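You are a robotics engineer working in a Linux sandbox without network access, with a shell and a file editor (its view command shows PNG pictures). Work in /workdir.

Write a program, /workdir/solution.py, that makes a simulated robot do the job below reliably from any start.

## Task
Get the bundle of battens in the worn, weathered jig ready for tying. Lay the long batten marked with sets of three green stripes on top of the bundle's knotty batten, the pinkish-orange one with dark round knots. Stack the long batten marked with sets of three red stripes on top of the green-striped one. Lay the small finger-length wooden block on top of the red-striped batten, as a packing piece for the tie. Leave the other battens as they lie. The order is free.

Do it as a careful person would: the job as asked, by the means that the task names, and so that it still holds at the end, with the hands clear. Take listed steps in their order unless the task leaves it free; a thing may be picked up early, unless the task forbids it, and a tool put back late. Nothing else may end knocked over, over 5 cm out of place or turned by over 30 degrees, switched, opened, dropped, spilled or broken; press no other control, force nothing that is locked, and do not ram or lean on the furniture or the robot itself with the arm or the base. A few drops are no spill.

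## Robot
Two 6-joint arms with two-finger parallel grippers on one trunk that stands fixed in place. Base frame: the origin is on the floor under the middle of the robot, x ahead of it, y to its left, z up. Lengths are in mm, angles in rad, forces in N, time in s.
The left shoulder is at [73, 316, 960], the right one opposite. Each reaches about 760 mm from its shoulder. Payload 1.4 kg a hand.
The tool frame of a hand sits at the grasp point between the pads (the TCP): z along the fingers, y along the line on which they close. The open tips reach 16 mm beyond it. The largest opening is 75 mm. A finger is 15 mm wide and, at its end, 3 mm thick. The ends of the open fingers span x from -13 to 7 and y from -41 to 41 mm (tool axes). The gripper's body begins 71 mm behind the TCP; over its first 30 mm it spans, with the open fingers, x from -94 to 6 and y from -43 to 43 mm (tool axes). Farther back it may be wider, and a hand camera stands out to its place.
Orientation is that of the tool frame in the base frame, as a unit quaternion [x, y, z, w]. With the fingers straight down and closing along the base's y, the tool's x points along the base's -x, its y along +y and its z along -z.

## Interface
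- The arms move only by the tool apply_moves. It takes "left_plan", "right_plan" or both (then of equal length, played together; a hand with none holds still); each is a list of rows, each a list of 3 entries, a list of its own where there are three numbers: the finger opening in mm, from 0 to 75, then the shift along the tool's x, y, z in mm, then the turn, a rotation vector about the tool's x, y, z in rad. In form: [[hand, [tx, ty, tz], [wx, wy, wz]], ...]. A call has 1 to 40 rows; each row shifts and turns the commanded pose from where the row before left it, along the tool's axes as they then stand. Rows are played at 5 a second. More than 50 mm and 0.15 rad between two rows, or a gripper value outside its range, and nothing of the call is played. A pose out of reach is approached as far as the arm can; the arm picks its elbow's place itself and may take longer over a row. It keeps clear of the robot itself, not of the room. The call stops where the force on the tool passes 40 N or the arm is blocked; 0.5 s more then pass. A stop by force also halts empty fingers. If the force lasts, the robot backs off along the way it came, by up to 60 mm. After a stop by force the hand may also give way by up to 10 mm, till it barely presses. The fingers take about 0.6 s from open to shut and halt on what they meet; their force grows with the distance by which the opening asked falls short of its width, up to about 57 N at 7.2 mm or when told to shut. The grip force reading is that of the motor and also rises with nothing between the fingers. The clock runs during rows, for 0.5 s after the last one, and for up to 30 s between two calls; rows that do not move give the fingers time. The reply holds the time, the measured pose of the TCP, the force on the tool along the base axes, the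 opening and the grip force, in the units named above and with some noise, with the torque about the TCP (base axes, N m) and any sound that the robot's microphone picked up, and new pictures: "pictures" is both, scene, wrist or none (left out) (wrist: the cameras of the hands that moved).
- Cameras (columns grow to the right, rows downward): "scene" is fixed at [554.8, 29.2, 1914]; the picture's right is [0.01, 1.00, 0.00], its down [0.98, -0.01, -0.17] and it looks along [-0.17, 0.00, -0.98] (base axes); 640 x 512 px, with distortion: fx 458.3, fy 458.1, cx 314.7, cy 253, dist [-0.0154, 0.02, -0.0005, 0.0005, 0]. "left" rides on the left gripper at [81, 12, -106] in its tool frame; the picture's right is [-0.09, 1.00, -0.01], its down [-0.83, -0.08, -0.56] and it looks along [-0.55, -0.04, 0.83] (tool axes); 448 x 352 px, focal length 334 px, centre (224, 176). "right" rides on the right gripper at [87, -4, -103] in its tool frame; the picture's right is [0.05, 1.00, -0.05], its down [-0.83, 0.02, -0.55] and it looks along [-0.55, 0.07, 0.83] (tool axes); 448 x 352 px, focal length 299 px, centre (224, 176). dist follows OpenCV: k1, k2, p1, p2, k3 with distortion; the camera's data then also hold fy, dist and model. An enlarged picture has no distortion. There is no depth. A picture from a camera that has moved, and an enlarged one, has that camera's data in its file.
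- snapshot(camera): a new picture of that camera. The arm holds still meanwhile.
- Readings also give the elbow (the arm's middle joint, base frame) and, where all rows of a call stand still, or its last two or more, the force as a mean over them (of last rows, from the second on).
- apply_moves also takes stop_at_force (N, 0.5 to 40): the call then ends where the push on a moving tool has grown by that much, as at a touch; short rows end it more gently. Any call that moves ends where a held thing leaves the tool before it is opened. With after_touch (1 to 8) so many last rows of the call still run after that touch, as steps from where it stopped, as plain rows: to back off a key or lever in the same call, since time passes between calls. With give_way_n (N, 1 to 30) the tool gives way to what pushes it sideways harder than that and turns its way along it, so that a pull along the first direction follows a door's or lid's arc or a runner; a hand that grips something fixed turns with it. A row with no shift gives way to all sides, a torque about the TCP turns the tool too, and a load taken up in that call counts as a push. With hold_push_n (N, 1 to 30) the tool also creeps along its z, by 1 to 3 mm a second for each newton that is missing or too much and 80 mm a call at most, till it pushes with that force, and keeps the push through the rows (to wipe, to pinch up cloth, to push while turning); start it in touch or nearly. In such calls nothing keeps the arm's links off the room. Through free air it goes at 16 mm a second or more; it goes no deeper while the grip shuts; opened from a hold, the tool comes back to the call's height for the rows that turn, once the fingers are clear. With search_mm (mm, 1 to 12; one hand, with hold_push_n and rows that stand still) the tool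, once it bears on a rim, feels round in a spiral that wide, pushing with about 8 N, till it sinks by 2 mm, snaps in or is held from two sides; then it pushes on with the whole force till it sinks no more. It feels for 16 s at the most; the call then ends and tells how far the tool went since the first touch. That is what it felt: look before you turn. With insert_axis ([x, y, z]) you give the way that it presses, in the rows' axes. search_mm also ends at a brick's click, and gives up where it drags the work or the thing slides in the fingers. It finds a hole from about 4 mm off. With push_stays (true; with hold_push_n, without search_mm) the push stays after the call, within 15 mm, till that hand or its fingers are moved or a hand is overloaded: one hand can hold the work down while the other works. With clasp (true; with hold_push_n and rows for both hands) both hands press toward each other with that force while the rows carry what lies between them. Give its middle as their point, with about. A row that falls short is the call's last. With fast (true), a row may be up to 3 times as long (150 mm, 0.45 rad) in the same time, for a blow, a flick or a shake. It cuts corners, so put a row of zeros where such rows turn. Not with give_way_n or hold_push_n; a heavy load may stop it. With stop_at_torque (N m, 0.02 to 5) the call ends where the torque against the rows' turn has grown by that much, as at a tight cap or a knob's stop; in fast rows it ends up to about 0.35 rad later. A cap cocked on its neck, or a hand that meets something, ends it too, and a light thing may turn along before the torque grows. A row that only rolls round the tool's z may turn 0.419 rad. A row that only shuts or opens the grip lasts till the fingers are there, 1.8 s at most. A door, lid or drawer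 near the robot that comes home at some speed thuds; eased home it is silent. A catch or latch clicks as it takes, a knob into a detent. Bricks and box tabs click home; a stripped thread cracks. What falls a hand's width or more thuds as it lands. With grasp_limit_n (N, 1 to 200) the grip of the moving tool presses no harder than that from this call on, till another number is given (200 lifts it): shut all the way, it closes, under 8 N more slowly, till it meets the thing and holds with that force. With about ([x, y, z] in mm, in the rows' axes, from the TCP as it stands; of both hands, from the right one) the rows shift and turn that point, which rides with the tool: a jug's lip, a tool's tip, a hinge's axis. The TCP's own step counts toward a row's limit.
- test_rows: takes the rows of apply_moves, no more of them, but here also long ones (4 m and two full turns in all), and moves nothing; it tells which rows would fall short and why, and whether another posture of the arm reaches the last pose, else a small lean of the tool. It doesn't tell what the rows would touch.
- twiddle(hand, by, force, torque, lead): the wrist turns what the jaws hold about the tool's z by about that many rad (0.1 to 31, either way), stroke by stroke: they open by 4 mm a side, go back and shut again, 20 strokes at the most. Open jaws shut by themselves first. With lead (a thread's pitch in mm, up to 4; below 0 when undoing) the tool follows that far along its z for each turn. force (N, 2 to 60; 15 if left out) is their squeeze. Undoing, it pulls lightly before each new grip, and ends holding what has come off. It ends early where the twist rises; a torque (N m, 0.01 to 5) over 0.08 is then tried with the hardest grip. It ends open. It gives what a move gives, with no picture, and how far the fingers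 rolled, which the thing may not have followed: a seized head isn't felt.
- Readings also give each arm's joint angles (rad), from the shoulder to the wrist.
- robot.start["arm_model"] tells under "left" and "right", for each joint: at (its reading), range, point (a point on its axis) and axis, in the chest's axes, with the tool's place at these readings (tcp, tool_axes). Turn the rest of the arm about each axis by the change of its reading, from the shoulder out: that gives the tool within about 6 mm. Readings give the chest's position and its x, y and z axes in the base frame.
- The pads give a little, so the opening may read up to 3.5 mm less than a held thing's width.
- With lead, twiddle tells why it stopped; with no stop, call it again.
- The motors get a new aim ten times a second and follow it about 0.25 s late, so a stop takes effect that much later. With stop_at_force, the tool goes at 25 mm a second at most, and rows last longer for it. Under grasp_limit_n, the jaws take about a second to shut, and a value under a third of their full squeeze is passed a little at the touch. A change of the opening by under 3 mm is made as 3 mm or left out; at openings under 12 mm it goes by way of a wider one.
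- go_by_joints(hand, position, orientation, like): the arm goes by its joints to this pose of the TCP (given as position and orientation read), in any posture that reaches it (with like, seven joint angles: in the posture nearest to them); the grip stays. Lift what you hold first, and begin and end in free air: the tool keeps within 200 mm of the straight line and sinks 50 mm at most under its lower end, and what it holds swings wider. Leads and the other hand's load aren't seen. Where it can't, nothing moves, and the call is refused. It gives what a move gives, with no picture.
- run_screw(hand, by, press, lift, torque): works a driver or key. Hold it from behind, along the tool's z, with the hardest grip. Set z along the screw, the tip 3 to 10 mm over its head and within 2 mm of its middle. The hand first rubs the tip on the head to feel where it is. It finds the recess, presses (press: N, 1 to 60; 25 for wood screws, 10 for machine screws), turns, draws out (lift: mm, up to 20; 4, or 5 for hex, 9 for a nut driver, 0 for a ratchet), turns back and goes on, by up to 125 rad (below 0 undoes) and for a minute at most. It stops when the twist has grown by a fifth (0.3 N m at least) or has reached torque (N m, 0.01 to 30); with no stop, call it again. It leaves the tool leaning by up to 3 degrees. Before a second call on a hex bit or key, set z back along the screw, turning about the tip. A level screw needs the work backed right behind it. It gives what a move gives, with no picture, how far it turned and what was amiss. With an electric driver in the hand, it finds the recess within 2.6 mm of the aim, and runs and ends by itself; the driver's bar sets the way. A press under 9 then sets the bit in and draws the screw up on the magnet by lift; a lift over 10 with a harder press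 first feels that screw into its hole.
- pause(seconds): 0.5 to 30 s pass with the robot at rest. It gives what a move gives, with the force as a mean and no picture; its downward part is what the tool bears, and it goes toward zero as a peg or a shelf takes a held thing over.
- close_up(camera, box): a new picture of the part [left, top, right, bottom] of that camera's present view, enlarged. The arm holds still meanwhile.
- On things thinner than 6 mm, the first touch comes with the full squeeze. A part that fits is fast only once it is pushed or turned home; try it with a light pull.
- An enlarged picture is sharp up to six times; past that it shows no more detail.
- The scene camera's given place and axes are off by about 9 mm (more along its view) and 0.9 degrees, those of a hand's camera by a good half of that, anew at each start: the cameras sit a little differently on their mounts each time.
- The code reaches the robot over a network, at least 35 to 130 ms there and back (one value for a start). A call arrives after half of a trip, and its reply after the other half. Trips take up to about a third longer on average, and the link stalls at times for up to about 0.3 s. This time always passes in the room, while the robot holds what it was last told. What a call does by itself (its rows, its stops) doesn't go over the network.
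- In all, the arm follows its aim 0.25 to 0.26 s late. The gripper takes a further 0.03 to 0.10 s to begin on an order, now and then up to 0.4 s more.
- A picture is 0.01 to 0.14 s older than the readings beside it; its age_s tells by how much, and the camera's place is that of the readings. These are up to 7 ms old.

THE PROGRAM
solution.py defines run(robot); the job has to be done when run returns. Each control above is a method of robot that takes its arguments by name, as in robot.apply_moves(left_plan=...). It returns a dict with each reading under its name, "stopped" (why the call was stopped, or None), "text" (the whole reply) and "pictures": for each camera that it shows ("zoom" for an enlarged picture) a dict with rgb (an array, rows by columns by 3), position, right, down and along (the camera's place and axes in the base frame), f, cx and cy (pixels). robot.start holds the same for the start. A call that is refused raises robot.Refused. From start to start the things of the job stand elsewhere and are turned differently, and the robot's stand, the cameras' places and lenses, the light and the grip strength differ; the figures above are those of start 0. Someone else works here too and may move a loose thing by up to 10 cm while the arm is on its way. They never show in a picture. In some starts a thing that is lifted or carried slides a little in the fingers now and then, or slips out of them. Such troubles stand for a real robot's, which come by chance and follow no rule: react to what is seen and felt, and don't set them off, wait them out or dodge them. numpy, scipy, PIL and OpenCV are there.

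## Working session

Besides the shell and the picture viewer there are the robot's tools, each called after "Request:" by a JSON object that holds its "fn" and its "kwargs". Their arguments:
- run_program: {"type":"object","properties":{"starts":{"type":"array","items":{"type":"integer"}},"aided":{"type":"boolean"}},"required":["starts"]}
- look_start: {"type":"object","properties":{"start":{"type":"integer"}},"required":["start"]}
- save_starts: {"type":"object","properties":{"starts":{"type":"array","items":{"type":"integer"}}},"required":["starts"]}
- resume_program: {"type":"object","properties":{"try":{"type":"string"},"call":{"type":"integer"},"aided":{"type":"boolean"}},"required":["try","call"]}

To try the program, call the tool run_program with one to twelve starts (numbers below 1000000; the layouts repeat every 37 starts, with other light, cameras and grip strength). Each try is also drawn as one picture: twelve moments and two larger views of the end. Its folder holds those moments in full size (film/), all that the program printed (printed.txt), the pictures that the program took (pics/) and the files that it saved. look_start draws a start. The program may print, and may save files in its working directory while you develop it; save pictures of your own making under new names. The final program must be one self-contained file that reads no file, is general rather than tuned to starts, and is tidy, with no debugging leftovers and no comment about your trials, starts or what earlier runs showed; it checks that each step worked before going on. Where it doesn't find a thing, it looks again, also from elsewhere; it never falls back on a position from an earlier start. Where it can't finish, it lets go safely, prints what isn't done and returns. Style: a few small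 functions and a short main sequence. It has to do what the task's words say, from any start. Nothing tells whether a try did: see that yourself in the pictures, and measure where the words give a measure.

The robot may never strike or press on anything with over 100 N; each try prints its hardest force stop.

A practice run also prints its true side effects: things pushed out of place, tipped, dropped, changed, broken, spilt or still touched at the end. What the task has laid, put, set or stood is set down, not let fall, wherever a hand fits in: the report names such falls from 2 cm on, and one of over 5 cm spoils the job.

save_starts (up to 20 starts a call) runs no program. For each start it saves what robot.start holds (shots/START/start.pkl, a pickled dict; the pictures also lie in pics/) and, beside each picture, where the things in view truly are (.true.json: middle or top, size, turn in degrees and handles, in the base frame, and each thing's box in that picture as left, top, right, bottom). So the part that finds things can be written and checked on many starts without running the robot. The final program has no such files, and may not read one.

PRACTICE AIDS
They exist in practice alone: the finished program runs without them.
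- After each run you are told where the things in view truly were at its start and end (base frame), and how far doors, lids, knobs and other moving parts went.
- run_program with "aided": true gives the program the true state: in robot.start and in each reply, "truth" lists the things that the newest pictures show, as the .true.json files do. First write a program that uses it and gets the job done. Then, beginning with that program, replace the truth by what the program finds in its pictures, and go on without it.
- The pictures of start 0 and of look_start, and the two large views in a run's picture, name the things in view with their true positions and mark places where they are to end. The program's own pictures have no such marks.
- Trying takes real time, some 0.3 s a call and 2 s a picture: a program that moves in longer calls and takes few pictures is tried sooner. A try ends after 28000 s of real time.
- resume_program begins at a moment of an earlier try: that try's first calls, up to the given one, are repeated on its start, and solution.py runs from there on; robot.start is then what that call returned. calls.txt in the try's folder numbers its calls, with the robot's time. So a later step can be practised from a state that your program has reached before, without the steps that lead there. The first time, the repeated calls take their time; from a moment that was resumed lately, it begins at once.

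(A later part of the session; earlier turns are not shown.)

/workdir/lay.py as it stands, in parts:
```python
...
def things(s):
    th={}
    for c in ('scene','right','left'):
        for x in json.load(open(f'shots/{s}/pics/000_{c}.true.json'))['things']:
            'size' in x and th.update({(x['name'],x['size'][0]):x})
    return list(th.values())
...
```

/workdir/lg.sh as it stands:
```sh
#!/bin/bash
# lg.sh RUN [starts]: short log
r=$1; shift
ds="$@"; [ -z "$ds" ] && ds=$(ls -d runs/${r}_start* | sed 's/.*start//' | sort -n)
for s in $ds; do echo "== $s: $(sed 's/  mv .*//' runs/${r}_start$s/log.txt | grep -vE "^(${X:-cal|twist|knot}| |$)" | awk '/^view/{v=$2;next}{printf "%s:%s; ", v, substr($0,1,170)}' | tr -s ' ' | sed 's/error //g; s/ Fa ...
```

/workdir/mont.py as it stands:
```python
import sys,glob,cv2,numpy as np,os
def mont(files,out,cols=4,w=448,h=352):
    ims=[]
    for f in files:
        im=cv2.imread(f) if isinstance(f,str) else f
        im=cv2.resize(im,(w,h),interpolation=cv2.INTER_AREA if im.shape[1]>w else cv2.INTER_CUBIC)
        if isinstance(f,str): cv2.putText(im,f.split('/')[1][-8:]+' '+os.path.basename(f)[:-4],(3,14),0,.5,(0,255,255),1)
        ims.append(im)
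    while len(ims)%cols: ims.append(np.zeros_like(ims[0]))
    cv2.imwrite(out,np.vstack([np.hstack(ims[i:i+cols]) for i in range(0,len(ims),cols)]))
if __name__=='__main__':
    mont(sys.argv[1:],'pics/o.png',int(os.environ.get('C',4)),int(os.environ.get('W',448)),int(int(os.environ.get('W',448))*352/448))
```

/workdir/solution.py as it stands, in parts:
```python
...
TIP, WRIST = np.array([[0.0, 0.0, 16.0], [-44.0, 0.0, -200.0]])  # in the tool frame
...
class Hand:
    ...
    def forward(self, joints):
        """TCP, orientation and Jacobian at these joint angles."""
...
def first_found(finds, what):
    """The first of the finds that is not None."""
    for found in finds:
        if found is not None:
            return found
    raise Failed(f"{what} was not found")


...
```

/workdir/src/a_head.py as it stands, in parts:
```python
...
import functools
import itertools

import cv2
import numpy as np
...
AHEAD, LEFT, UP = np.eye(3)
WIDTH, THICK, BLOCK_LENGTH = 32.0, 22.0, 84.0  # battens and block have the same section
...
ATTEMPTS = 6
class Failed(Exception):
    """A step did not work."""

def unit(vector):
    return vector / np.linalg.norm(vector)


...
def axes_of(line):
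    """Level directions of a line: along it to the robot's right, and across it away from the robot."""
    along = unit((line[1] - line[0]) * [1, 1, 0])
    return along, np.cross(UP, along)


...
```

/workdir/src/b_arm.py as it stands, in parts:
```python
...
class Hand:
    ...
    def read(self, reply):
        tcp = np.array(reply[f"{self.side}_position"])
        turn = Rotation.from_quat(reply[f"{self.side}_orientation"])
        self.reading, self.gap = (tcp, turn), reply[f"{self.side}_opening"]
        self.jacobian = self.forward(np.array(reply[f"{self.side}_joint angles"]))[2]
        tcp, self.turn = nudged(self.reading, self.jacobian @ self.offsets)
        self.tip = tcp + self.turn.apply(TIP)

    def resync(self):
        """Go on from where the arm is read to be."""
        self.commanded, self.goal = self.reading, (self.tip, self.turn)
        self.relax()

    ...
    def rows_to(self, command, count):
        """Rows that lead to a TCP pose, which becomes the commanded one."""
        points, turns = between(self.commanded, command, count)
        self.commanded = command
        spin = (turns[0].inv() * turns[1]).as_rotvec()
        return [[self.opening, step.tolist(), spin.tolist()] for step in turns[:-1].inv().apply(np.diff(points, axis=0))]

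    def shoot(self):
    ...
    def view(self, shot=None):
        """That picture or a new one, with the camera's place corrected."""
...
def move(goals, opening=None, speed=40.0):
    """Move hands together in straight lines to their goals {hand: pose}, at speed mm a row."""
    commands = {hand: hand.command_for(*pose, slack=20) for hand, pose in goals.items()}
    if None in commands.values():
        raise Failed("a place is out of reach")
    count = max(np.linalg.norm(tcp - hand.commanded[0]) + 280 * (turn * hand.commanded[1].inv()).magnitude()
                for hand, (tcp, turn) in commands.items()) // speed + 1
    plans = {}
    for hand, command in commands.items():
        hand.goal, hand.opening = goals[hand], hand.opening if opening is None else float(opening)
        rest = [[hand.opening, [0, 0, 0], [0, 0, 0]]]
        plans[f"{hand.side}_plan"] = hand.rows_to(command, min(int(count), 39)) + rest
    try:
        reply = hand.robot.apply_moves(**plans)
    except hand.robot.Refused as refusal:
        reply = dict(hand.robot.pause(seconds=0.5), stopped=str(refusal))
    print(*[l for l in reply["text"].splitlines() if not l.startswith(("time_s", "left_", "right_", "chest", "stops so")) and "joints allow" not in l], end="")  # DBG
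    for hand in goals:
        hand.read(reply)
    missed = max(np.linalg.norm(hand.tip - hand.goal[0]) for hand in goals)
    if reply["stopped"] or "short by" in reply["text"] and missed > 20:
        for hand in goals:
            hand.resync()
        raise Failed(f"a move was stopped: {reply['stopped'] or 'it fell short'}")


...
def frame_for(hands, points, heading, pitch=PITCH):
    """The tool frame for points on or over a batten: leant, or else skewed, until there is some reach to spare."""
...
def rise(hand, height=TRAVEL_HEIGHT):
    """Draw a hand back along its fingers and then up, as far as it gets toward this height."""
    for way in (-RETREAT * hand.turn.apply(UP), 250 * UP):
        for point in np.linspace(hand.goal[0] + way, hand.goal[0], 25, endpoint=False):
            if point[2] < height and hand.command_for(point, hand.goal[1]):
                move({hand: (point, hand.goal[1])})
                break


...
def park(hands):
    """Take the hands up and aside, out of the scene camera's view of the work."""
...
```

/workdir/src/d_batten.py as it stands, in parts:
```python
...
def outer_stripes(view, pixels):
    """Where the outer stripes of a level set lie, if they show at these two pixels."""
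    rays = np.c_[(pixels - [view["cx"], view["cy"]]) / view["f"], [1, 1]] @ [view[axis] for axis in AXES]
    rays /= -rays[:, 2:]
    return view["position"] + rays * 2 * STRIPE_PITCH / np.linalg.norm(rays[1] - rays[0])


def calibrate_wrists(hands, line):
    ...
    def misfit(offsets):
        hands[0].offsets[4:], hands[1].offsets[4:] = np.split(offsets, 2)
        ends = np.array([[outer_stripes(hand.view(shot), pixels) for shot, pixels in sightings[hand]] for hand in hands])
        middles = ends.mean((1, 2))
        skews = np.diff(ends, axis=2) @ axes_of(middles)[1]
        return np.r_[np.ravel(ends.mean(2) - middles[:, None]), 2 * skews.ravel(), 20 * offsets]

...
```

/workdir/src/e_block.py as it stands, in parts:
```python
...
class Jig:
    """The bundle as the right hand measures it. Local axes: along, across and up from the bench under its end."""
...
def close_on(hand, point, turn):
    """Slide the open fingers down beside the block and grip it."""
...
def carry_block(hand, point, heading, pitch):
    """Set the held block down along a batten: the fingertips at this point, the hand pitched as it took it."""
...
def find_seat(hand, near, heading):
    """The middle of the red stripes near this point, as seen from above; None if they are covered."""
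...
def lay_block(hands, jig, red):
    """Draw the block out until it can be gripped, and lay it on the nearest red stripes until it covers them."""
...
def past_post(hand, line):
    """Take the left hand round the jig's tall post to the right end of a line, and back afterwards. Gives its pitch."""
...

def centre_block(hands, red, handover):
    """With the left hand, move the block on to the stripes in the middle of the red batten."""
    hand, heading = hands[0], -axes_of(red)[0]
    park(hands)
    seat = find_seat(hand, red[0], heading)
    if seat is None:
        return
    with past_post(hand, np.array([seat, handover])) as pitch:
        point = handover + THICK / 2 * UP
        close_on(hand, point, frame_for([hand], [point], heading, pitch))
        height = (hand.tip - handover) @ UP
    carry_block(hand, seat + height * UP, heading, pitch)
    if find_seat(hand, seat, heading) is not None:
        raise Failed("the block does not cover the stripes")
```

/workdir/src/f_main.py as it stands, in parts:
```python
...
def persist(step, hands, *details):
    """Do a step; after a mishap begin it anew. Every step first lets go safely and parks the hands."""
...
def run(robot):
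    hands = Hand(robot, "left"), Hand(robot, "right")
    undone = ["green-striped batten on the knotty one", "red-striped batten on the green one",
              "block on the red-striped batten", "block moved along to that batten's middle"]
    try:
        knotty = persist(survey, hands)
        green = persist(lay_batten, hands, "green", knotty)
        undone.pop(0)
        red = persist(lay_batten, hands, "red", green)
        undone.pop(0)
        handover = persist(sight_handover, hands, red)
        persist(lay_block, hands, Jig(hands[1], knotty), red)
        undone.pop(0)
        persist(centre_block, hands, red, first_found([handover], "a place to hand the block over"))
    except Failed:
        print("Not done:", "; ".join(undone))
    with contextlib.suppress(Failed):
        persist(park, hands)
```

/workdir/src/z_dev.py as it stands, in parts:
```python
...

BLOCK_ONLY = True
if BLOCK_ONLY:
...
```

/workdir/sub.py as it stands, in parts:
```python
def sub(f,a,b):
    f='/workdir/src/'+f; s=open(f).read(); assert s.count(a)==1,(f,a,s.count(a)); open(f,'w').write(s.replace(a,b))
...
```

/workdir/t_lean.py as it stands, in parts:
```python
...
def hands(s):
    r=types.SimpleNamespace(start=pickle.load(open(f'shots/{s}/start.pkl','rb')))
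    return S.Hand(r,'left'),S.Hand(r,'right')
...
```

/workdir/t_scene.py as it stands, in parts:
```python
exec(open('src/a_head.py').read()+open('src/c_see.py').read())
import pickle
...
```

```bash
cd /workdir && cat > t.py <<'EOF'
import numpy as np
from solution import *
from t_lean import hands
for h in hands(31):
    print(h.model['point'].round()); r=h.model['range']; rng=np.random.default_rng(0); sh=h.model['point'][1]+h.robot.start['chest position']; D=[]
    for _ in range(5000):
        t,R,_=h.forward(rng.uniform(r[:,0],r[:,1])); D.append(np.linalg.norm(t+R.apply(WRIST)-sh))
    print(max(D))
EOF
OMP_NUM_THREADS=1 python t.py; sed -i 's/^BLOCK_ONLY = True/BLOCK_ONLY = False/' src/z_dev.py; ./build.sh
```

```text
[[ 60. 300. -41.]
 [ 70. 317.   0.]
 [ 70. 317.   0.]
 [ 73. 322. 264.]
 [202. 535. 304.]
 [223. 569. 230.]
 [203. 536. 195.]]
624.7411195512933
[[  60. -300.  -41.]
 [  80. -300.    0.]
 [  80. -300.    0.]
 [ 199. -300.  236.]
 [ 441. -301.  164.]
 [ 480. -301.   90.]
 [ 441. -301.   55.]]
625.7959044751647
979 solution.py
```

Request:
{"fn": "run_program", "kwargs": {"starts": [55,88,116,153,105,40]}}

```text
start 55: the program ran to its end; ended at 399 s after 250 calls; force stops 0; side effects: none; picture: runs/043_start55/film.png
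truly, at the start (base frame, mm): green-marked batten middle [539.0, 417.0, 878.0], turned -90.0 degrees; knotty batten middle [471.0, 404.0, 856.0], turned -91.0 degrees; red-marked batten middle [630.0, 445.0, 834.0], turned -90.0 degrees; short batten end middle [426.0, -171.0, 774.0], turned -130.0 degrees; wooden batten middle [471.0, 408.0, 834.0], turned -91.0 degrees; wooden batten middle [503.0, 407.0, 856.0], turned -91.0 degrees; wooden batten middle [503.0, 404.0, 834.0], turned -91.0 degrees; wooden batten middle [536.0, 418.0, 856.0], turned -91.0 degrees; wooden batten middle [536.0, 400.0, 834.0], turned -91.0 degrees
truly, at the end (base frame, mm): green-marked batten middle [471.0, 419.0, 878.0], turned -91.0 degrees; knotty batten middle [471.0, 404.0, 856.0], turned -91.0 degrees; red-marked batten middle [472.0, 420.0, 900.0], turned -91.0 degrees; short batten end middle [474.0, 434.0, 922.0], turned -85.0 degrees; wooden batten middle [471.0, 408.0, 834.0], turned -91.0 degrees; wooden batten middle [503.0, 407.0, 856.0], turned -91.0 degrees; wooden batten middle [504.0, 404.0, 834.0], turned -91.0 degrees; wooden batten middle [535.0, 418.0, 856.0], turned -91.0 degrees; wooden batten middle [536.0, 400.0, 834.0], turned -91.0 degrees

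start 88: the program ran to its end; ended at 427 s after 268 calls; force stops 0; side effects: none; picture: runs/043_start88/film.png
truly, at the start (base frame, mm): green-marked batten middle [505.0, 460.0, 883.0], turned -89.0 degrees; knotty batten middle [436.0, 446.0, 861.0], turned -90.0 degrees; red-marked batten middle [585.0, 493.0, 839.0], turned -87.0 degrees; short batten end middle [486.0, -172.0, 779.0], turned 53.0 degrees; wooden batten middle [436.0, 450.0, 839.0], turned -90.0 degrees; wooden batten middle [469.0, 450.0, 861.0], turned -90.0 degrees; wooden batten middle [469.0, 447.0, 839.0], turned -90.0 degrees; wooden batten middle [502.0, 461.0, 861.0], turned -90.0 degrees; wooden batten middle [502.0, 443.0, 839.0], turned -90.0 degrees
truly, at the end (base frame, mm): green-marked batten middle [439.0, 460.0, 883.0], turned -90.0 degrees; knotty batten middle [436.0, 446.0, 861.0], turned -90.0 degrees; red-marked batten middle [440.0, 459.0, 905.0], turned -91.0 degrees; short batten end middle [437.0, 466.0, 927.0], turned 95.0 degrees; wooden batten middle [436.0, 450.0, 839.0], turned -90.0 degrees; wooden batten middle [469.0, 450.0, 861.0], turned -90.0 degrees; wooden batten middle [469.0, 447.0, 839.0], turned -90.0 degrees; wooden batten middle [502.0, 461.0, 861.0], turned -90.0 degrees; wooden batten middle [502.0, 443.0, 839.0], turned -90.0 degrees

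start 116: the program ran to its end; ended at 441 s after 289 calls; force stops 0; side effects: none; picture: runs/043_start116/film.png
truly, at the start (base frame, mm): green-marked batten middle [546.0, 392.0, 886.0], turned -90.0 degrees; knotty batten middle [478.0, 379.0, 864.0], turned -91.0 degrees; red-marked batten middle [606.0, 383.0, 842.0], turned -90.0 degrees; short batten end middle [545.0, -254.0, 782.0], turned 24.0 degrees; wooden batten middle [478.0, 383.0, 842.0], turned -91.0 degrees; wooden batten middle [511.0, 382.0, 864.0], turned -91.0 degrees; wooden batten middle [511.0, 379.0, 842.0], turned -91.0 degrees; wooden batten middle [543.0, 393.0, 864.0], turned -91.0 degrees; wooden batten middle [543.0, 375.0, 842.0], turned -91.0 degrees
truly, at the end (base frame, mm): green-marked batten middle [480.0, 393.0, 886.0], turned -91.0 degrees; knotty batten middle [478.0, 379.0, 864.0], turned -91.0 degrees; red-marked batten middle [481.0, 390.0, 908.0], turned -91.0 degrees; short batten end middle [481.0, 391.0, 930.0], turned 89.0 degrees; wooden batten middle [478.0, 383.0, 842.0], turned -91.0 degrees; wooden batten middle [510.0, 382.0, 864.0], turned -91.0 degrees; wooden batten middle [510.0, 379.0, 842.0], turned -91.0 degrees; wooden batten middle [542.0, 393.0, 864.0], turned -91.0 degrees; wooden batten middle [543.0, 375.0, 842.0], turned -91.0 degrees

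start 153: the program ran to its end; ended at 530 s after 333 calls; force stops 0; side effects: none; picture: runs/043_start153/film.png
truly, at the start (base frame, mm): green-marked batten middle [546.0, 392.0, 882.0], turned -90.0 degrees; knotty batten middle [478.0, 379.0, 860.0], turned -91.0 degrees; red-marked batten middle [606.0, 383.0, 838.0], turned -90.0 degrees; short batten end middle [545.0, -254.0, 778.0], turned 24.0 degrees; wooden batten middle [478.0, 383.0, 838.0], turned -91.0 degrees; wooden batten middle [511.0, 382.0, 860.0], turned -91.0 degrees; wooden batten middle [511.0, 379.0, 838.0], turned -91.0 degrees; wooden batten middle [543.0, 393.0, 860.0], turned -91.0 degrees; wooden batten middle [543.0, 375.0, 838.0], turned -91.0 degrees
truly, at the end (base frame, mm): green-marked batten middle [480.0, 393.0, 882.0], turned -91.0 degrees; knotty batten middle [478.0, 379.0, 860.0], turned -91.0 degrees; red-marked batten middle [479.0, 393.0, 904.0], turned -91.0 degrees; short batten end middle [478.0, 399.0, 926.0], turned 90.0 degrees; wooden batten middle [478.0, 383.0, 838.0], turned -91.0 degrees; wooden batten middle [511.0, 382.0, 860.0], turned -91.0 degrees; wooden batten middle [510.0, 379.0, 838.0], turned -91.0 degrees; wooden batten middle [543.0, 393.0, 860.0], turned -91.0 degrees; wooden batten middle [543.0, 375.0, 838.0], turned -91.0 degrees

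start 105: the program ran to its end; ended at 462 s after 284 calls; force stops 0; side effects: none; picture: runs/043_start105/film.png
truly, at the start (base frame, mm): green-marked batten middle [471.0, 453.0, 889.0], turned -85.0 degrees; knotty batten middle [404.0, 434.0, 867.0], turned -85.0 degrees; red-marked batten middle [569.0, 537.0, 845.0], turned -82.0 degrees; short batten end middle [533.0, -157.0, 785.0], turned -49.0 degrees; wooden batten middle [404.0, 438.0, 845.0], turned -85.0 degrees; wooden batten middle [437.0, 440.0, 867.0], turned -85.0 degrees; wooden batten middle [468.0, 454.0, 867.0], turned -85.0 degrees; wooden batten middle [470.0, 436.0, 845.0], turned -85.0 degrees
truly, at the end (base frame, mm): green-marked batten middle [405.0, 447.0, 889.0], turned -86.0 degrees; knotty batten middle [404.0, 434.0, 867.0], turned -85.0 degrees; red-marked batten middle [404.0, 448.0, 911.0], turned -86.0 degrees; short batten end middle [406.0, 450.0, 933.0], turned 102.0 degrees; wooden batten middle [404.0, 438.0, 845.0], turned -85.0 degrees; wooden batten middle [436.0, 440.0, 867.0], turned -85.0 degrees; wooden batten middle [437.0, 437.0, 845.0], turned -85.0 degrees; wooden batten middle [473.0, 457.0, 867.0], turned -85.0 degrees; wooden batten middle [476.0, 439.0, 845.0], turned -85.0 degrees

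start 40: the program ran to its end; ended at 447 s after 294 calls; force stops 0; side effects: none; picture: runs/043_start40/film.png
truly, at the start (base frame, mm): green-marked batten middle [616.0, 349.0, 886.0], turned -93.0 degrees; knotty batten middle [547.0, 339.0, 864.0], turned -93.0 degrees; red-marked batten middle [685.0, 354.0, 842.0], turned -94.0 degrees; short batten end middle [591.0, -581.0, 782.0], turned -101.0 degrees; wooden batten middle [547.0, 343.0, 842.0], turned -93.0 degrees; wooden batten middle [580.0, 341.0, 864.0], turned -93.0 degrees; wooden batten middle [580.0, 338.0, 842.0], turned -93.0 degrees; wooden batten middle [613.0, 351.0, 864.0], turned -93.0 degrees; wooden batten middle [612.0, 332.0, 842.0], turned -93.0 degrees
truly, at the end (base frame, mm): green-marked batten middle [547.0, 354.0, 886.0], turned -94.0 degrees; knotty batten middle [545.0, 339.0, 864.0], turned -93.0 degrees; red-marked batten middle [550.0, 353.0, 908.0], turned -93.0 degrees; short batten end middle [514.0, -177.0, 930.0], turned 88.0 degrees; wooden batten middle [547.0, 343.0, 842.0], turned -93.0 degrees
```

```bash
cd /workdir && X='cal|knot|gaps|twist|way75 \[ ?-?0\. +-?0\.' N=1700 ./lg.sh 043
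```

```text
== 40: 38:green [67. 72.] [0.9 0. ]; 40:green [-1.2 -2.5] [1.1 1.3]; 46:red [138.4 132.6] [-66.3 -68.7]; 46:lay_batten: a hand is held up; 52:red [144. 140.2] [-66. -68.2]; 52:lay_batten: a hand is held up; 58:red [146.1 146.5] [-66.9 -68.2]; 58:lay_batten: a hand is held up; 64:red [148.9 149.7] [-66.2 -68.5]; 66:red [-3.9 -4.5] [-0.8 -0.6]; 68:red [0.6 1.8] [-0.8 -0.7]; 69:seat right [-1.4 1.8 0.3]; 71:block [259.7 93.9] 171.0 82; 71:way58.0 [0. 0.] 2.0 53 0 [260. 94. 7.] hlp [171. -10. -40.] low 32.0; 72:relook [-1.2 -8.6 -0. ] 83.17745208740234; 73:gap 31.4; 76:Not done: block moved along to that batten's middle; 76:resync right [-5.4 6.1 1.4]; 
== 55: 37:green [65.5 75.3] [-0. -0.9]; 39:green [-1.5 -1. ] [-0.2 -0.9]; 45:red [157.2 171.9] [-64.8 -63.9]; 47:red [141.7 140. ] [-65.5 -64.1]; 49:red [0.5 1. ] [-0.1 -0.6]; 50:seat left [16.6 2.8 0.2]; 51:seat right [-1.4 1.9 -0.5]; 53:block [-65.8 -38. ] 137.0 74; 53:way0 [185. 68.] 0.5 16 75 [-70. -38. 31.] hlp [15. 24. -0.] low 71.0; 56:seat right [ 0.5 -0.3 -0. ]; 57:block [98.1 30.3] 140.0 78; 57:way58.0 [0. 0.] 0.5 31 0 [98. 30. 7.] hlp [-40. 0. -28.] low 44.0; 58:relook [-1. -4.4 -0. ] 76.20831298828125; 59:gap 31.0; 63:seat left [ 3.3 -6.7 -0.8]; 64:gap 31.1; 
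== 88: 37:green [65.2 70.1] [ 0.1 -0.3]; 39:green [ 0.5 -2. ] [-0.1 0.2]; 45:red [144.3 173.1] [-64.5 -68.1]; 47:red [143.5 140.9] [-64.6 -66.6]; 49:red [ 1.5 -1.5] [-0. -0.5]; 50:seat left [10.2 6.7 3.3]; 51:seat right [-1.5 1.9 -1. ]; 51:resync right [-3.1 6. -4.6]; 53:block [-44.9 49. ] 140.0 80; 54:block [-41.1 49.2] 142.0 78; 54:way75 [148. -8.] 10.4 5 50 [-33. 38. 7.] hlp [178. -0. 40.] low 35.0; 55:pinched 31.1; 57:seat right [0. 0.2 0.2]; 58:block [90.3 23.9] 179.0 77; 58:way58.0 [0. 0.] 0.0 21 0 [90. 24. 7.] hlp [ -1. 0. -15.] low 49.0; 59:relook [ 1.1 0.4 -0. ] 79.3847885131836; 60:gap 31.1; 64:seat left [-1.7 -5.6 1.7]; 65:gap 31.1; 
== 105: 37:green [65.8 73.3] [-0.3 -0.5]; 39:green [-0.9 -2.4] [-0.7 0.8]; 45:red [171.6 201. ] [-63.2 -68.5]; 47:red [135.7 134. ] [-64.1 -67. ]; 47:left hand out of reach, approached as far as the arm can: row 1 (row 1: the arm can't take that pose from this posture; short by 0.0 mm and 0.052 rad); 49:red [ 0.4 -0.1] [ 0.3 -1.4]; 49:resync left [ 0.5 2.8 -13.2]; 49:resync right [-4.3 9.7 -0.9]; 50:seat left [-7.4 -2.7 7.4]; 51:seat right [-1.7 2.2 -0.2]; 51:resync right [ -2.8 -10.1 -1.3]; 53:block [-53.5 79. ] 36.0 69; 53:way75 [154. -52.] 13.4 -1 50 [-39. 82. 10.] hlp [-162. -10. 32.] low 38.0; 54:pinched 31.5; 56:seat right [ 1.1 -0.6 0.1]; 57:block [85.3 20.2] 16.0 80; 58:block [84.3 20. ] 16.0 79; 58:way58.0 [0. 0.] 1.2 19 0 [84. 20. 7.] hlp [-164. -0. 15.] low 49.0; 59:relook [ 2.3 -0.2 -0. ] 82.8606948852539; 60:gap 31.2; 64:seat left [ 0.3 -6.7 -3.3]; 65:gap 31.5; 68:resync right [0.1 9.1 0.9]; 
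== 116: 37:green [66.2 71.9] [0.1 0.7]; 39:green [-4. -3.3] [0.1 2.4]; 41:green [ 0.5 -0.8] [0.1 1.9]; 49:red [126.8 131.4] [-67.4 -68. ]; 51:red [ 1.1 -1. ] [-0.8 -1.6]; 52:seat left [-10.9 8.4 9.3]; 53:seat right [-0.5 1.3 0.4]; 55:block [-28.6 76.7] 113.0 71; 55:way0 [ 70. -30.] 11.1 15 25 [-40. 122. 12.] hlp [-75. -60. -30.] low 27.0; 58:seat right [-0.5 -0.4 0.4]; 59:block [-23.5 39.5] 131.0 58; 60:block [-37.9 49.8] 131.0 83; 60:way75 [141. -10.] 13.8 5 25 [-26. 40. 7.] hlp [167. -0. 40.] low 35.0; 61:pinched 31.2; 63:seat right [-0.5 -0.2 0.2]; 64:block [86.9 36.4] 169.0 82; 64:way58.0 [0. 0.] 0.5 32 0 [87. 36. 7.] hlp [-11. 0. -28.] low 44.0; 65:relook [ 1.2 2. -0. ] 83.43225860595703; 66:gap 31.2; 70:seat left [-0.5 -4.3 1. ]; 71:gap 31.2; 
== 153: 37:green [66.9 70.7] [-0.8 -0.2]; 39:green [-0.5 -0.3] [0.2 1.6]; 45:red [128. 130.] [-67.8 -68.5]; 47:red [-2. -4.6] [-0.7 -1.4]; 49:red [ 0.5 -0.8] [-0.6 -0.9]; 50:seat left [-9.7 8.1 7.5]; 51:seat right [-1. 2.4 -0.7]; 53:block [-26.6 76.5] 113.0 73; 54:block [-25. 72.1] 112.0 81; 54:way0 [ 70. -30.] 10.7 17 25 [-37. 123. 12.] hlp [-75. -60. -30.] low 27.0; 56:right hand out of reach, approached as far as the arm can: row 1 (row 1: the arm can't take that pose from this posture; short by 20.0 mm and 0.0 rad); 57:seat right [ 0.5 0.2 -0.1]; 58:block [-26.4 45.5] 131.0 72; 59:block [-34.3 47.3] 129.0 79; 59:way75 [141. -3.] 12.5 4 25 [-26. 33. 7.] hlp [165. 0. 40.] low 35.0; 59:lay_block: a hand is held up; 59:resync right [ -0.6 0.3 -22.9]; 60:seat right [-1.5 2.3 -0.9]; 63:block [-34.3 46. ] 131.0 79; 64:block [-34.4 47.2] 129.0 80; 64:way75 [140. -3.] 12.4 4 25 [-25. 33. 7.] hlp [165. 0. 40.] low 35.0; 65:pinched 31.3; 67:seat right [ 0.5 0.3 -0.2]; 68:block [83.7 38.1] 162.0 80; 69:block [82.1 38.5] 161.0 81; 69:way58.0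 [0. 0.] 0.5 23 0 [82. 39. 7.] hlp [-19. 0. -28.] low 44.0; 70:relook [ 1.6 -2.3 -0. ] 81.30207824707031; 71:gap 30.9; 75:seat left [-1.3 -5.7 -1.5]; 76:gap 31.3; 
```

View /workdir/runs/043_start105/film.png

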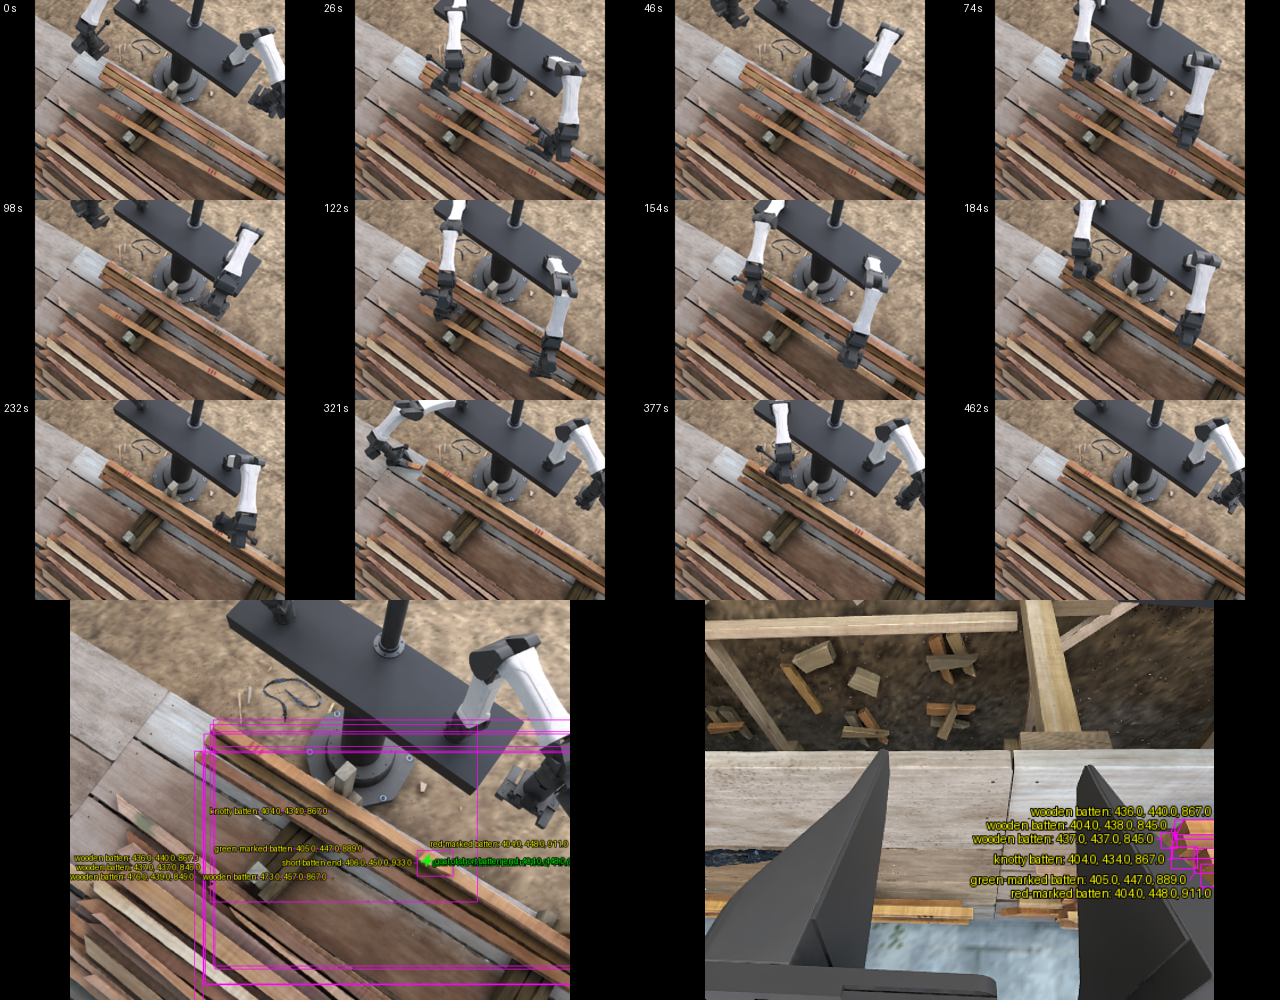

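```bash
cd /workdir && grep -n -B8 -A8 "held up" runs/043_start153/log.txt | cut -c1-170 | sed 's/r\[.*t\[/t[/'; grep -n -B12 -m1 "held up" runs/043_start40/log.txt | cut -c1-250 | sed 's/r\[[^]]*\]//g'
```

```text
238-  mv follow<withdraw<inspect_block | r [ 522. -366.  849.] e[ -6.    2.9 -32.2] t[0. 0. 0.] ln0 g75.1
239-  mv follow<withdraw<inspect_block | r [ 522. -366.  849.] e[ -6.    2.9 -32.2] t[0. 0. 0.] ln0 g75.1
240-  mv withdraw<inspect_block<<genexpr> | r [ 497. -389.  947.] e[ -2.    3.4 -29.3] t[0. 0. 0.] ln0 g75.1
241-way75 [141.  -3.] 12.5 4 25 [-26.  33.   7.] hlp [165.   0.  40.] low 35.0
242-  mv follow<draw_out<lay_block | r [ 502. -306.  808.] e[ -0.6   0.7 -17.9] t[0. 0. 0.] ln0 g75.1
243-  mv follow<draw_out<lay_block | r [ 502. -281.  808.] e[ -3.9  -0.7 -27.2] t[0. 0. 0.] ln0 g75.1
244-  mv follow<draw_out<lay_block | r [ 509. -253.  774.] e[  3.2 -16.1  -1.6] t[0. 0. 0.] ln0 g75.1
245-  mv shift<settle<draw_out | r [ 509. -253.  774.] e[ 4.2 -9.8 -2.2] t[-2. 10.  1.] ln0 g74.8
246:lay_block: a hand is held up
247-  mv rise<park<lay_block | r [ 493. -307.  844.] e[ -4.9   0.4 -27.9] t[0. 0. 0.] ln0 g75.1
248-  mv rise<park<lay_block | r [ 493. -307.  994.] e[ -2.9   0.5 -30.4] t[0. 0. 0.] ln0 g75.1
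249-  mv stand_by<park<lay_block | l [330. 350. 995.] e[-3.7 -1.3 -1.1] t[0. 0. 0.] ln0 g0.0 | r [ 330. -350.  995.] e[ -1.3   0.6 -22.8] r[ 0.5  0.2 -0
250-  mv stand_by<park<lay_block | l [170. 520. 995.] e[-1.2 -2.1 -0.3] t[0. 0. 0.] ln0 g0.0 | r [ 170. -520.  995.] e[ -0.6   0.3 -22.9] r[-0.   0.1 -0
251-resync right [ -0.6   0.3 -22.9]
252-  mv reach<hover<find_seat | r [ 474. -185.  965.] e[-3.  -2.8  3.6] t[0. 0. 0.] ln-2 g75.1
253-view 60 right
254-seat right [-1.5  2.3 -0.9]
118-  mv reach<take_batten<lay_batten | l [665. 360. 868.] e[ 0.3 -3.7 -2.8]  t[0. 0. 0.] ln-26 g50.8 | r [ 633. -164.  864.] e[ 1.4 -1.3  7.2]  t[0. 0. 0.] ln-26 g50.8
119-  mv shift<settle<take_batten | l [665. 360. 868.] e[-0.4 -2.  -2.4]  t[-0.  3.  2.] ln-26 g50.8 | r [ 633. -164.  864.] e[2.  0.  6.5]  t[-1.  1. -5.] ln-26 g50.8
120-  mv shift<settle<take_batten | l [665. 360. 868.] e[-0.6  1.1 -1.5]  t[0. 4. 4.] ln-26 g50.8 | r [ 633. -164.  864.] e[3.1 0.1 5.6]  t[ -2.   1. -10.] ln-26 g50.8
121-  mv shift<settle<take_batten | l [665. 360. 868.] e[ 0.3  1.1 -1.6]  t[0. 3. 5.] ln-26 g50.8 | r [ 633. -164.  864.] e[3.5 0.3 4. ]  t[ -5.   1. -14.] ln-26 g50.8
122-  mv shift<settle<take_batten | l [665. 360. 868.] e[ 0.2  0.2 -1.7]  t[0. 2. 6.] ln-26 g50.8 | r [ 633. -164.  864.] e[4.3 0.4 3.5]  t[ -7.   1. -15.] ln-26 g50.8
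123-  mv shift<settle<take_batten | l [665. 360. 868.] e[ 0.3 -0.1 -1.7]  t[0. 2. 7.] ln-26 g50.8 | r [ 633. -164.  864.] e[6.  0.4 3.3]  t[-10.   0. -15.] ln-26 g50.6
124-  mv reach<take_batten<lay_batten | l [682. 369. 836.] e[ 1.8 -0.5 16.4]  t[0. 2. 7.] ln-26 g50.8 | r [ 649. -155.  831.] e[ 7.4 -3.8 21.9]  t[-10.   0. -15.] ln-26 g50.6
125-  mv shift<settle<take_batten | l [682. 369. 836.] e[ 4.4  0.2 14.2]  t[-1.  3. -4.] ln-26 g50.8 | r [ 649. -155.  831.] e[ 8.4 -2.6 21.3]  t[-10.   3. -15.] ln-26 g50.4
126-  mv shift<settle<take_batten | l [682. 369. 836.] e[ 5.3  0.4 13. ]  t[ -4.   3. -14.] ln-26 g50.8 | r [ 649. -155.  831.] e[ 9.3 -1.9 20.9]  t[-10.   5. -15.] ln-26 g50.4
127-  mv shift<settle<take_batten | l [682. 369. 836.] e[ 5.7  0.6 13.5]  t[ -8.   2. -15.] ln-26 g50.6 | r [ 649. -155.  831.] e[ 9.8 -1.6 20.7]  t[-10.   6. -15.] ln-26 g50.4
128-  mv shift<settle<take_batten | l [682. 369. 836.] e[ 6.   0.5 13.9]  t[-10.   2. -15.] ln-26 g50.6 | r [ 649. -155.  831.] e[10.8 -0.3 20.7]  t[-10.   7. -15.] ln-26 g50.4
129-  mv shift<settle<take_batten | l [682. 369. 836.] e[ 6.   0.5 13.9]  t[-10.   1. -15.] ln-26 g50.6 | r [ 649. -155.  831.] e[10.7 -0.4 20.4]  t[-10.   8. -15.] ln-26 g50.4
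130:lay_batten: a hand is held up
```

```bash
cd /workdir && for s in 105 153; do grep -n -B2 -A4 "out of reach" runs/043_start$s/log.txt | sed 's/r\[[^]]*\]//g; s/approached as far as the arm can//' | cut -c1-330 ; done; grep -h -o "short by [0-9.]* mm and [0-9.]* rad" runs/03[4-9]*/log.txt runs/04*/log.txt | sort | uniq -c | sort -k4n | head -30; grep -h "joints allow" runs/*/log.txt | cut -c1-260 | head -2
```

```text
165-twist lean [-2.   1.9 -0.7]
166-  mv shift<set_down<carry_batten | l [396. 455. 907.] e[0.4 0.3 9.1]  t[ -6.  -2. -13.] ln-0 g31.6 | r [444. -77. 908.] e[ 0.5 -0.6  4.9]  t[-2.  3.  4.] ln-0 g31.7
167:left hand out of reach, : row 1 (row 1: the arm can't take that pose from this posture; short by 0.0 mm and 0.052 rad)  mv shift<set_down<carry_batten | l [396. 455. 907.] e[-0.1  0.7 11.5]  t[ -6.  -2. -13.] ln-0 g45.6 | r [444. -77. 908.] e[-0.6  1.2  4.9]  t[-2.  3.  4.] ln-0 g45.8
168-  mv reach<carry_batten<lay_batten | l [396. 446. 941.] e[-2.6  0.3 -7. ]  t[0. 0. 0.] ln-0 g45.6 | r [444. -87. 942.] e[-1.9  2.7 -9.3]  t[0. 0. 0.] ln-0 g45.8
169-  mv reach<hover<measure_batten | l [400. 411. 967.] e[-3.4  0.5 -6.4]  t[0. 0. 0.] ln-2 g74.6 | r [ 448. -122.  968.] e[ 0.9  3.7 -6.3]  t[0. 0. 0.] ln-2 g74.8
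170-view 48 left
171-view 49 right
215-view 56 right
216-  mv rise<withdraw<draw_out | r [ 565. -323.  810.] e[ 3.2 -0.4  4.3]  t[0. 0. 0.] ln60 g0.0
217:right hand out of reach, : row 1 (row 1: the arm can't take that pose from this posture; short by 20.0 mm and 0.0 rad)  mv rise<withdraw<draw_out | r [ 565. -323.  830.] e[  3.2  -0.4 -15.6]  t[0. 0. 0.] ln60 g0.0
218-  mv withdraw<draw_out<lay_block | r [ 497. -389.  947.] e[ -3.2  -0.8 -29.9]  t[0. 0. 0.] ln0 g0.0
219-  mv reach<hover<find_seat | r [ 473. -182.  965.] e[ -2.7  -1.5 -19.5]  t[0. 0. 0.] ln-2 g75.1
220-view 57 right
221-seat right [ 0.5  0.2 -0.1]
      1 short by 0.0 mm and 0.052 rad
      1 short by 8.0 mm and 0.035 rad
      1 short by 9.0 mm and 0.052 rad
      1 short by 15.0 mm and 0.0 rad
      1 short by 20.0 mm and 0.0 rad
      3 short by 29.0 mm and 0.0 rad
      5 short by 30.0 mm and 0.017 rad
      6 short by 30.0 mm and 0.0 rad
      1 short by 31.0 mm and 0.0 rad
      4 short by 31.0 mm and 0.017 rad
      1 short by 32.0 mm and 0.0 rad
      1 short by 32.0 mm and 0.017 rad
```

```bash
cd /workdir && cat > ed.py <<'EOF'
from sub import *
sub('a_head.py','import itertools\n','import itertools\nimport re\n')
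sub('a_head.py','''def unit(vector):''','''class FellShort(Failed):
    """An arm did not get as far as it was told."""


def unit(vector):''')
sub('b_arm.py','''    missed = max(np.linalg.norm(hand.tip - hand.goal[0]) for hand in goals)
    if reply["stopped"] or "short by" in reply["text"] and missed > 20:
        for hand in goals:
            hand.resync()
        raise Failed(f"a move was stopped: {reply['stopped'] or 'it fell short'}")
''','''    if reply["stopped"] or any(float(mm) > 6 for mm in re.findall(r"short by ([\\d.]+) mm", reply["text"])):
        for hand in goals:
            hand.resync()
        raise Failed(f"a move was stopped: {reply['stopped']}") if reply["stopped"] else FellShort("a move fell short")
''')
sub('b_arm.py','''                move({hand: (point, hand.goal[1])})
                break
''','''                with contextlib.suppress(FellShort):
                    move({hand: (point, hand.goal[1])})
                break
''')
s=open('src/e_block.py').read(); a=s.index('def centre_block(')
s=s[:a]+'''def centre_block(hands, seat, handover):
    """With the left hand, move the block from the handover on to its seat."""
    hand, line = hands[0], np.array([seat, handover])
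    heading, middle = -axes_of(line)[0], handover + THICK / 2 * UP
    park(hands)
    with past_post(hand, line) as pitch:
        close_on(hand, middle, frame_for([hand], [middle], heading, pitch))
        height = (hand.tip - handover) @ UP
    carry_block(hand, seat + height * UP, heading, pitch)


def place_block(hands, jig, red, handover):
    """Bring the block from hand to hand until it covers the stripes in the middle of the red batten."""
    for _ in range(ATTEMPTS):
        park(hands)
        seat = find_seat(hands[0], red[0], -axes_of(red)[0])
        if seat is None:
            return
        lay_block(hands, jig, red)
        if handover is None:
            print("The block lies near the red-striped batten's end, where the left hand cannot take it on.")
            return
        centre_block(hands, seat, handover)
    raise Failed("the block does not stay on the red-striped batten")


'''
open('src/e_block.py','w').write(s)
sub('f_main.py','''    undone = ["green-striped batten on the knotty one", "red-striped batten on the green one",
              "block on the red-striped batten", "block moved along to that batten's middle"]
''','''    undone = ["green-striped batten on the knotty one", "red-striped batten on the green one", "block on the red one"]
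''')
sub('f_main.py','''        persist(lay_block, hands, Jig(hands[1], knotty), red)
        undone.pop(0)
        persist(centre_block, hands, red, first_found([handover], "a place to hand the block over"))
''','''        persist(place_block, hands, Jig(hands[1], knotty), red, handover)
''')
EOF
python ed.py; ./build.sh final; awk 'length>120{print FILENAME":"FNR": "length}' solution.py; python -m pyflakes solution.py 2>&1 | head; grep -h "short by" runs/0[23]*/log.txt | grep -o "row [0-9]* (row[^)]*)" | sed 's/[0-9.]\+ rad//; s/row [0-9]*//g' | sort | uniq -c | sort -rn | head -20
```

```text
938 solution.py
solution.py:153: 121
solution.py:494: 121
python3.13: No module named pyflakes
     11  (: the arm would meet the robot's body; short by 30.0 mm and )
      5  (: the arm would meet the robot's body; short by 31.0 mm and )
      3  (: the arm would meet the robot's body; short by 29.0 mm and )
      2  (: the arm would meet the robot's body; short by 32.0 mm and )
      1  (: the arm would meet the robot's body; short by 8.0 mm and )
      1  (: the arm would meet the robot's body; short by 15.0 mm and )
      1  (: joint 4 at its end (1 is at the shoulder)
      1  (: joint 3 at its end (1 is at the shoulder)
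```

```bash
cd /workdir && cat > t.py <<'EOF'
import numpy as np,os,pickle
from lay import things
R={}
for s in sorted(map(int,os.listdir('shots'))):
    try: T={x['name'].split()[0].split('-')[0]:x for x in things(s)}
    except Exception as e: print(s,'?'); continue
    k=T.get('knotty') or T.get('green')
    R.setdefault(s%37,[]).append((s,round(k['centre'][0]),round(k['centre'][1]),round(k['yaw'])))
    if s in (26,63,70,100): print(s,{n:(np.round(x['centre']).tolist(),round(x['yaw'])) for n,x in T.items() if n!='wooden'})
for l,v in R.items():
    if len({x[1:] for x in v})>1: print(l,v)
print(sum(map(len,R.values())))
EOF
python t.py; python - <<'EOF'
import cv2,sys
sys.path.insert(0,'/workdir')
from mont import mont
mont([cv2.imread(f'/workdir/shots/{s}/pics/000_scene.png') for s in (26,63,70)],'/workdir/pics/o.png',3)
EOF
```

```text
26 {'green': ([476.0, 432.0, 879.0], -83), 'knotty': ([410.0, 412.0, 857.0], -84), 'red': ([537.0, 431.0, 835.0], -83), 'short': ([711.0, -272.0, 775.0], 10)}
63 {'green': ([711.0, 297.0, 882.0], -128), 'knotty': ([649.0, 330.0, 860.0], -129), 'red': ([752.0, 254.0, 838.0], -128), 'short': ([379.0, -367.0, 778.0], -35)}
70 {'green': ([476.0, -443.0, 894.0], -89), 'knotty': ([408.0, -458.0, 872.0], -89), 'red': ([576.0, -447.0, 850.0], -87), 'short': ([459.0, -1268.0, 790.0], 121)}
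100 {'green': ([711.0, 298.0, 884.0], -128), 'knotty': ([649.0, 330.0, 862.0], -129), 'red': ([752.0, 254.0, 840.0], -128), 'short': ([379.0, -367.0, 780.0], -35)}
3 [(3, 447, 344, -93), (40, 547, 339, -93), (77, 447, 344, -93), (114, 447, 344, -93), (151, 497, 342, -93), (188, 447, 344, -93), (225, 497, 342, -93), (262, 547, 340, -93), (299, 447, 344, -93)]
5 [(5, 428, 379, -91), (42, 478, 379, -91), (79, 478, 379, -91), (116, 478, 379, -91), (153, 478, 379, -91)]
26 [(26, 410, 412, -84), (63, 649, 330, -129), (100, 649, 330, -129), (137, 649, 330, -129), (174, 410, 412, -84), (285, 360, 406, -84)]
29 [(29, 434, 347, -93), (66, 434, 347, -93), (103, 484, 345, -93), (140, 434, 347, -93)]
33 [(33, 439, 393, -89), (70, 408, -458, -89), (107, 439, 393, -89), (144, 439, 393, -89), (181, 439, 393, -89), (218, 439, 393, -89), (255, 439, 393, -89), (292, 439, 393, -89)]
34 [(34, 446, 404, -89), (71, 396, 403, -89), (108, 446, 404, -89), (145, 396, 403, -89), (182, 446, 404, -89), (219, 446, 404, -89)]
155
```

View /workdir/pics/o.png

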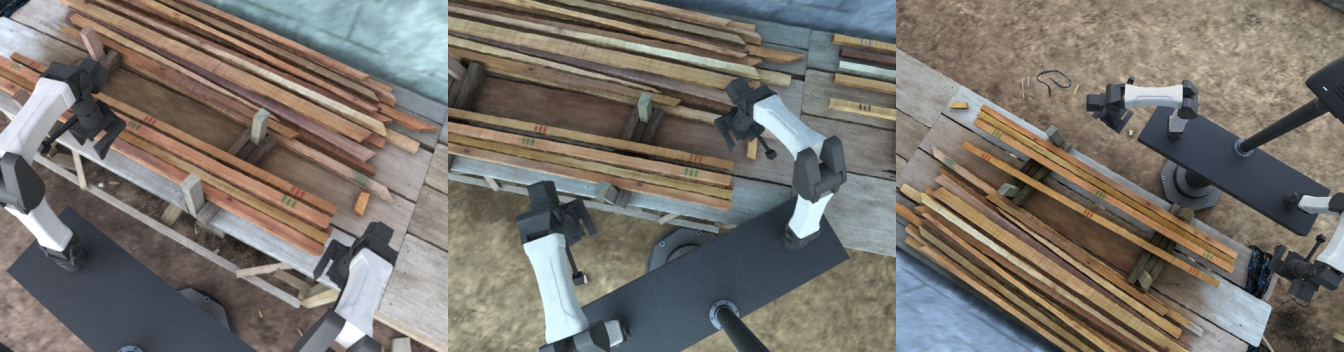

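```bash
cd /workdir && cat > ed.py <<'EOF'
from sub import *
sub('b_arm.py','''        spin = (turns[0].inv() * turns[1]).as_rotvec()
        return [[self.opening, step.tolist(), spin.tolist()] for step in turns[:-1].inv().apply(np.diff(points, axis=0))]
''','''        steps, spin = turns[:-1].inv().apply(np.diff(points, axis=0)), (turns[0].inv() * turns[1]).as_rotvec()
        return [[self.opening, step.tolist(), spin.tolist()] for step in steps]
''')
sub('d_batten.py','''        ends = np.array([[outer_stripes(hand.view(shot), pixels) for shot, pixels in sightings[hand]] for hand in hands])
''','''        ends = np.array([[outer_stripes(hand.view(shot), pixels) for shot, pixels in sightings[hand]]
                         for hand in hands])
''')
EOF
python ed.py; ./build.sh final; awk 'length>120{print FILENAME":"FNR": "length}' solution.py; python - <<'EOF'
import ast,collections,re
src=open('/workdir/solution.py').read(); t=ast.parse(src)
names=[n.name for n in ast.walk(t) if isinstance(n,(ast.FunctionDef,ast.ClassDef))]+[x.id for n in t.body if isinstance(n,ast.Assign) for x in ast.walk(n.targets[0]) if isinstance(x,ast.Name)]+['re','contextlib','functools','ndimage','optimize']
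print([n for n in names if len(re.findall(r'\b'+n+r'\b',src))<2], [n for n in names if len(re.findall(r'\b'+n+r'\b',src))==2 and n.isupper()])
print(sorted((n.end_lineno-n.lineno+1,n.name) for n in ast.walk(t) if isinstance(n,ast.FunctionDef))[-6:])
EOF
grep -n "print(" solution.py; rm -rf src_044; cp -r src src_044; ./build.sh
```

```text
939 solution.py
[] ['SET_TO_END', 'BATTEN_WEIGHT', 'PRESS_DEPTH', 'STIFFNESS', 'RETREAT']
[(20, 'command_for'), (20, 'find_block'), (20, 'lay_batten'), (22, 'calibrate_wrists'), (22, 'move'), (25, 'choose_way')]
907:            print("The block lies near the red-striped batten's end, where the left hand cannot take it on.")
921:            print(f"{step.__name__}: {mishap}")
937:        print("Not done:", "; ".join(undone))
992 solution.py
```

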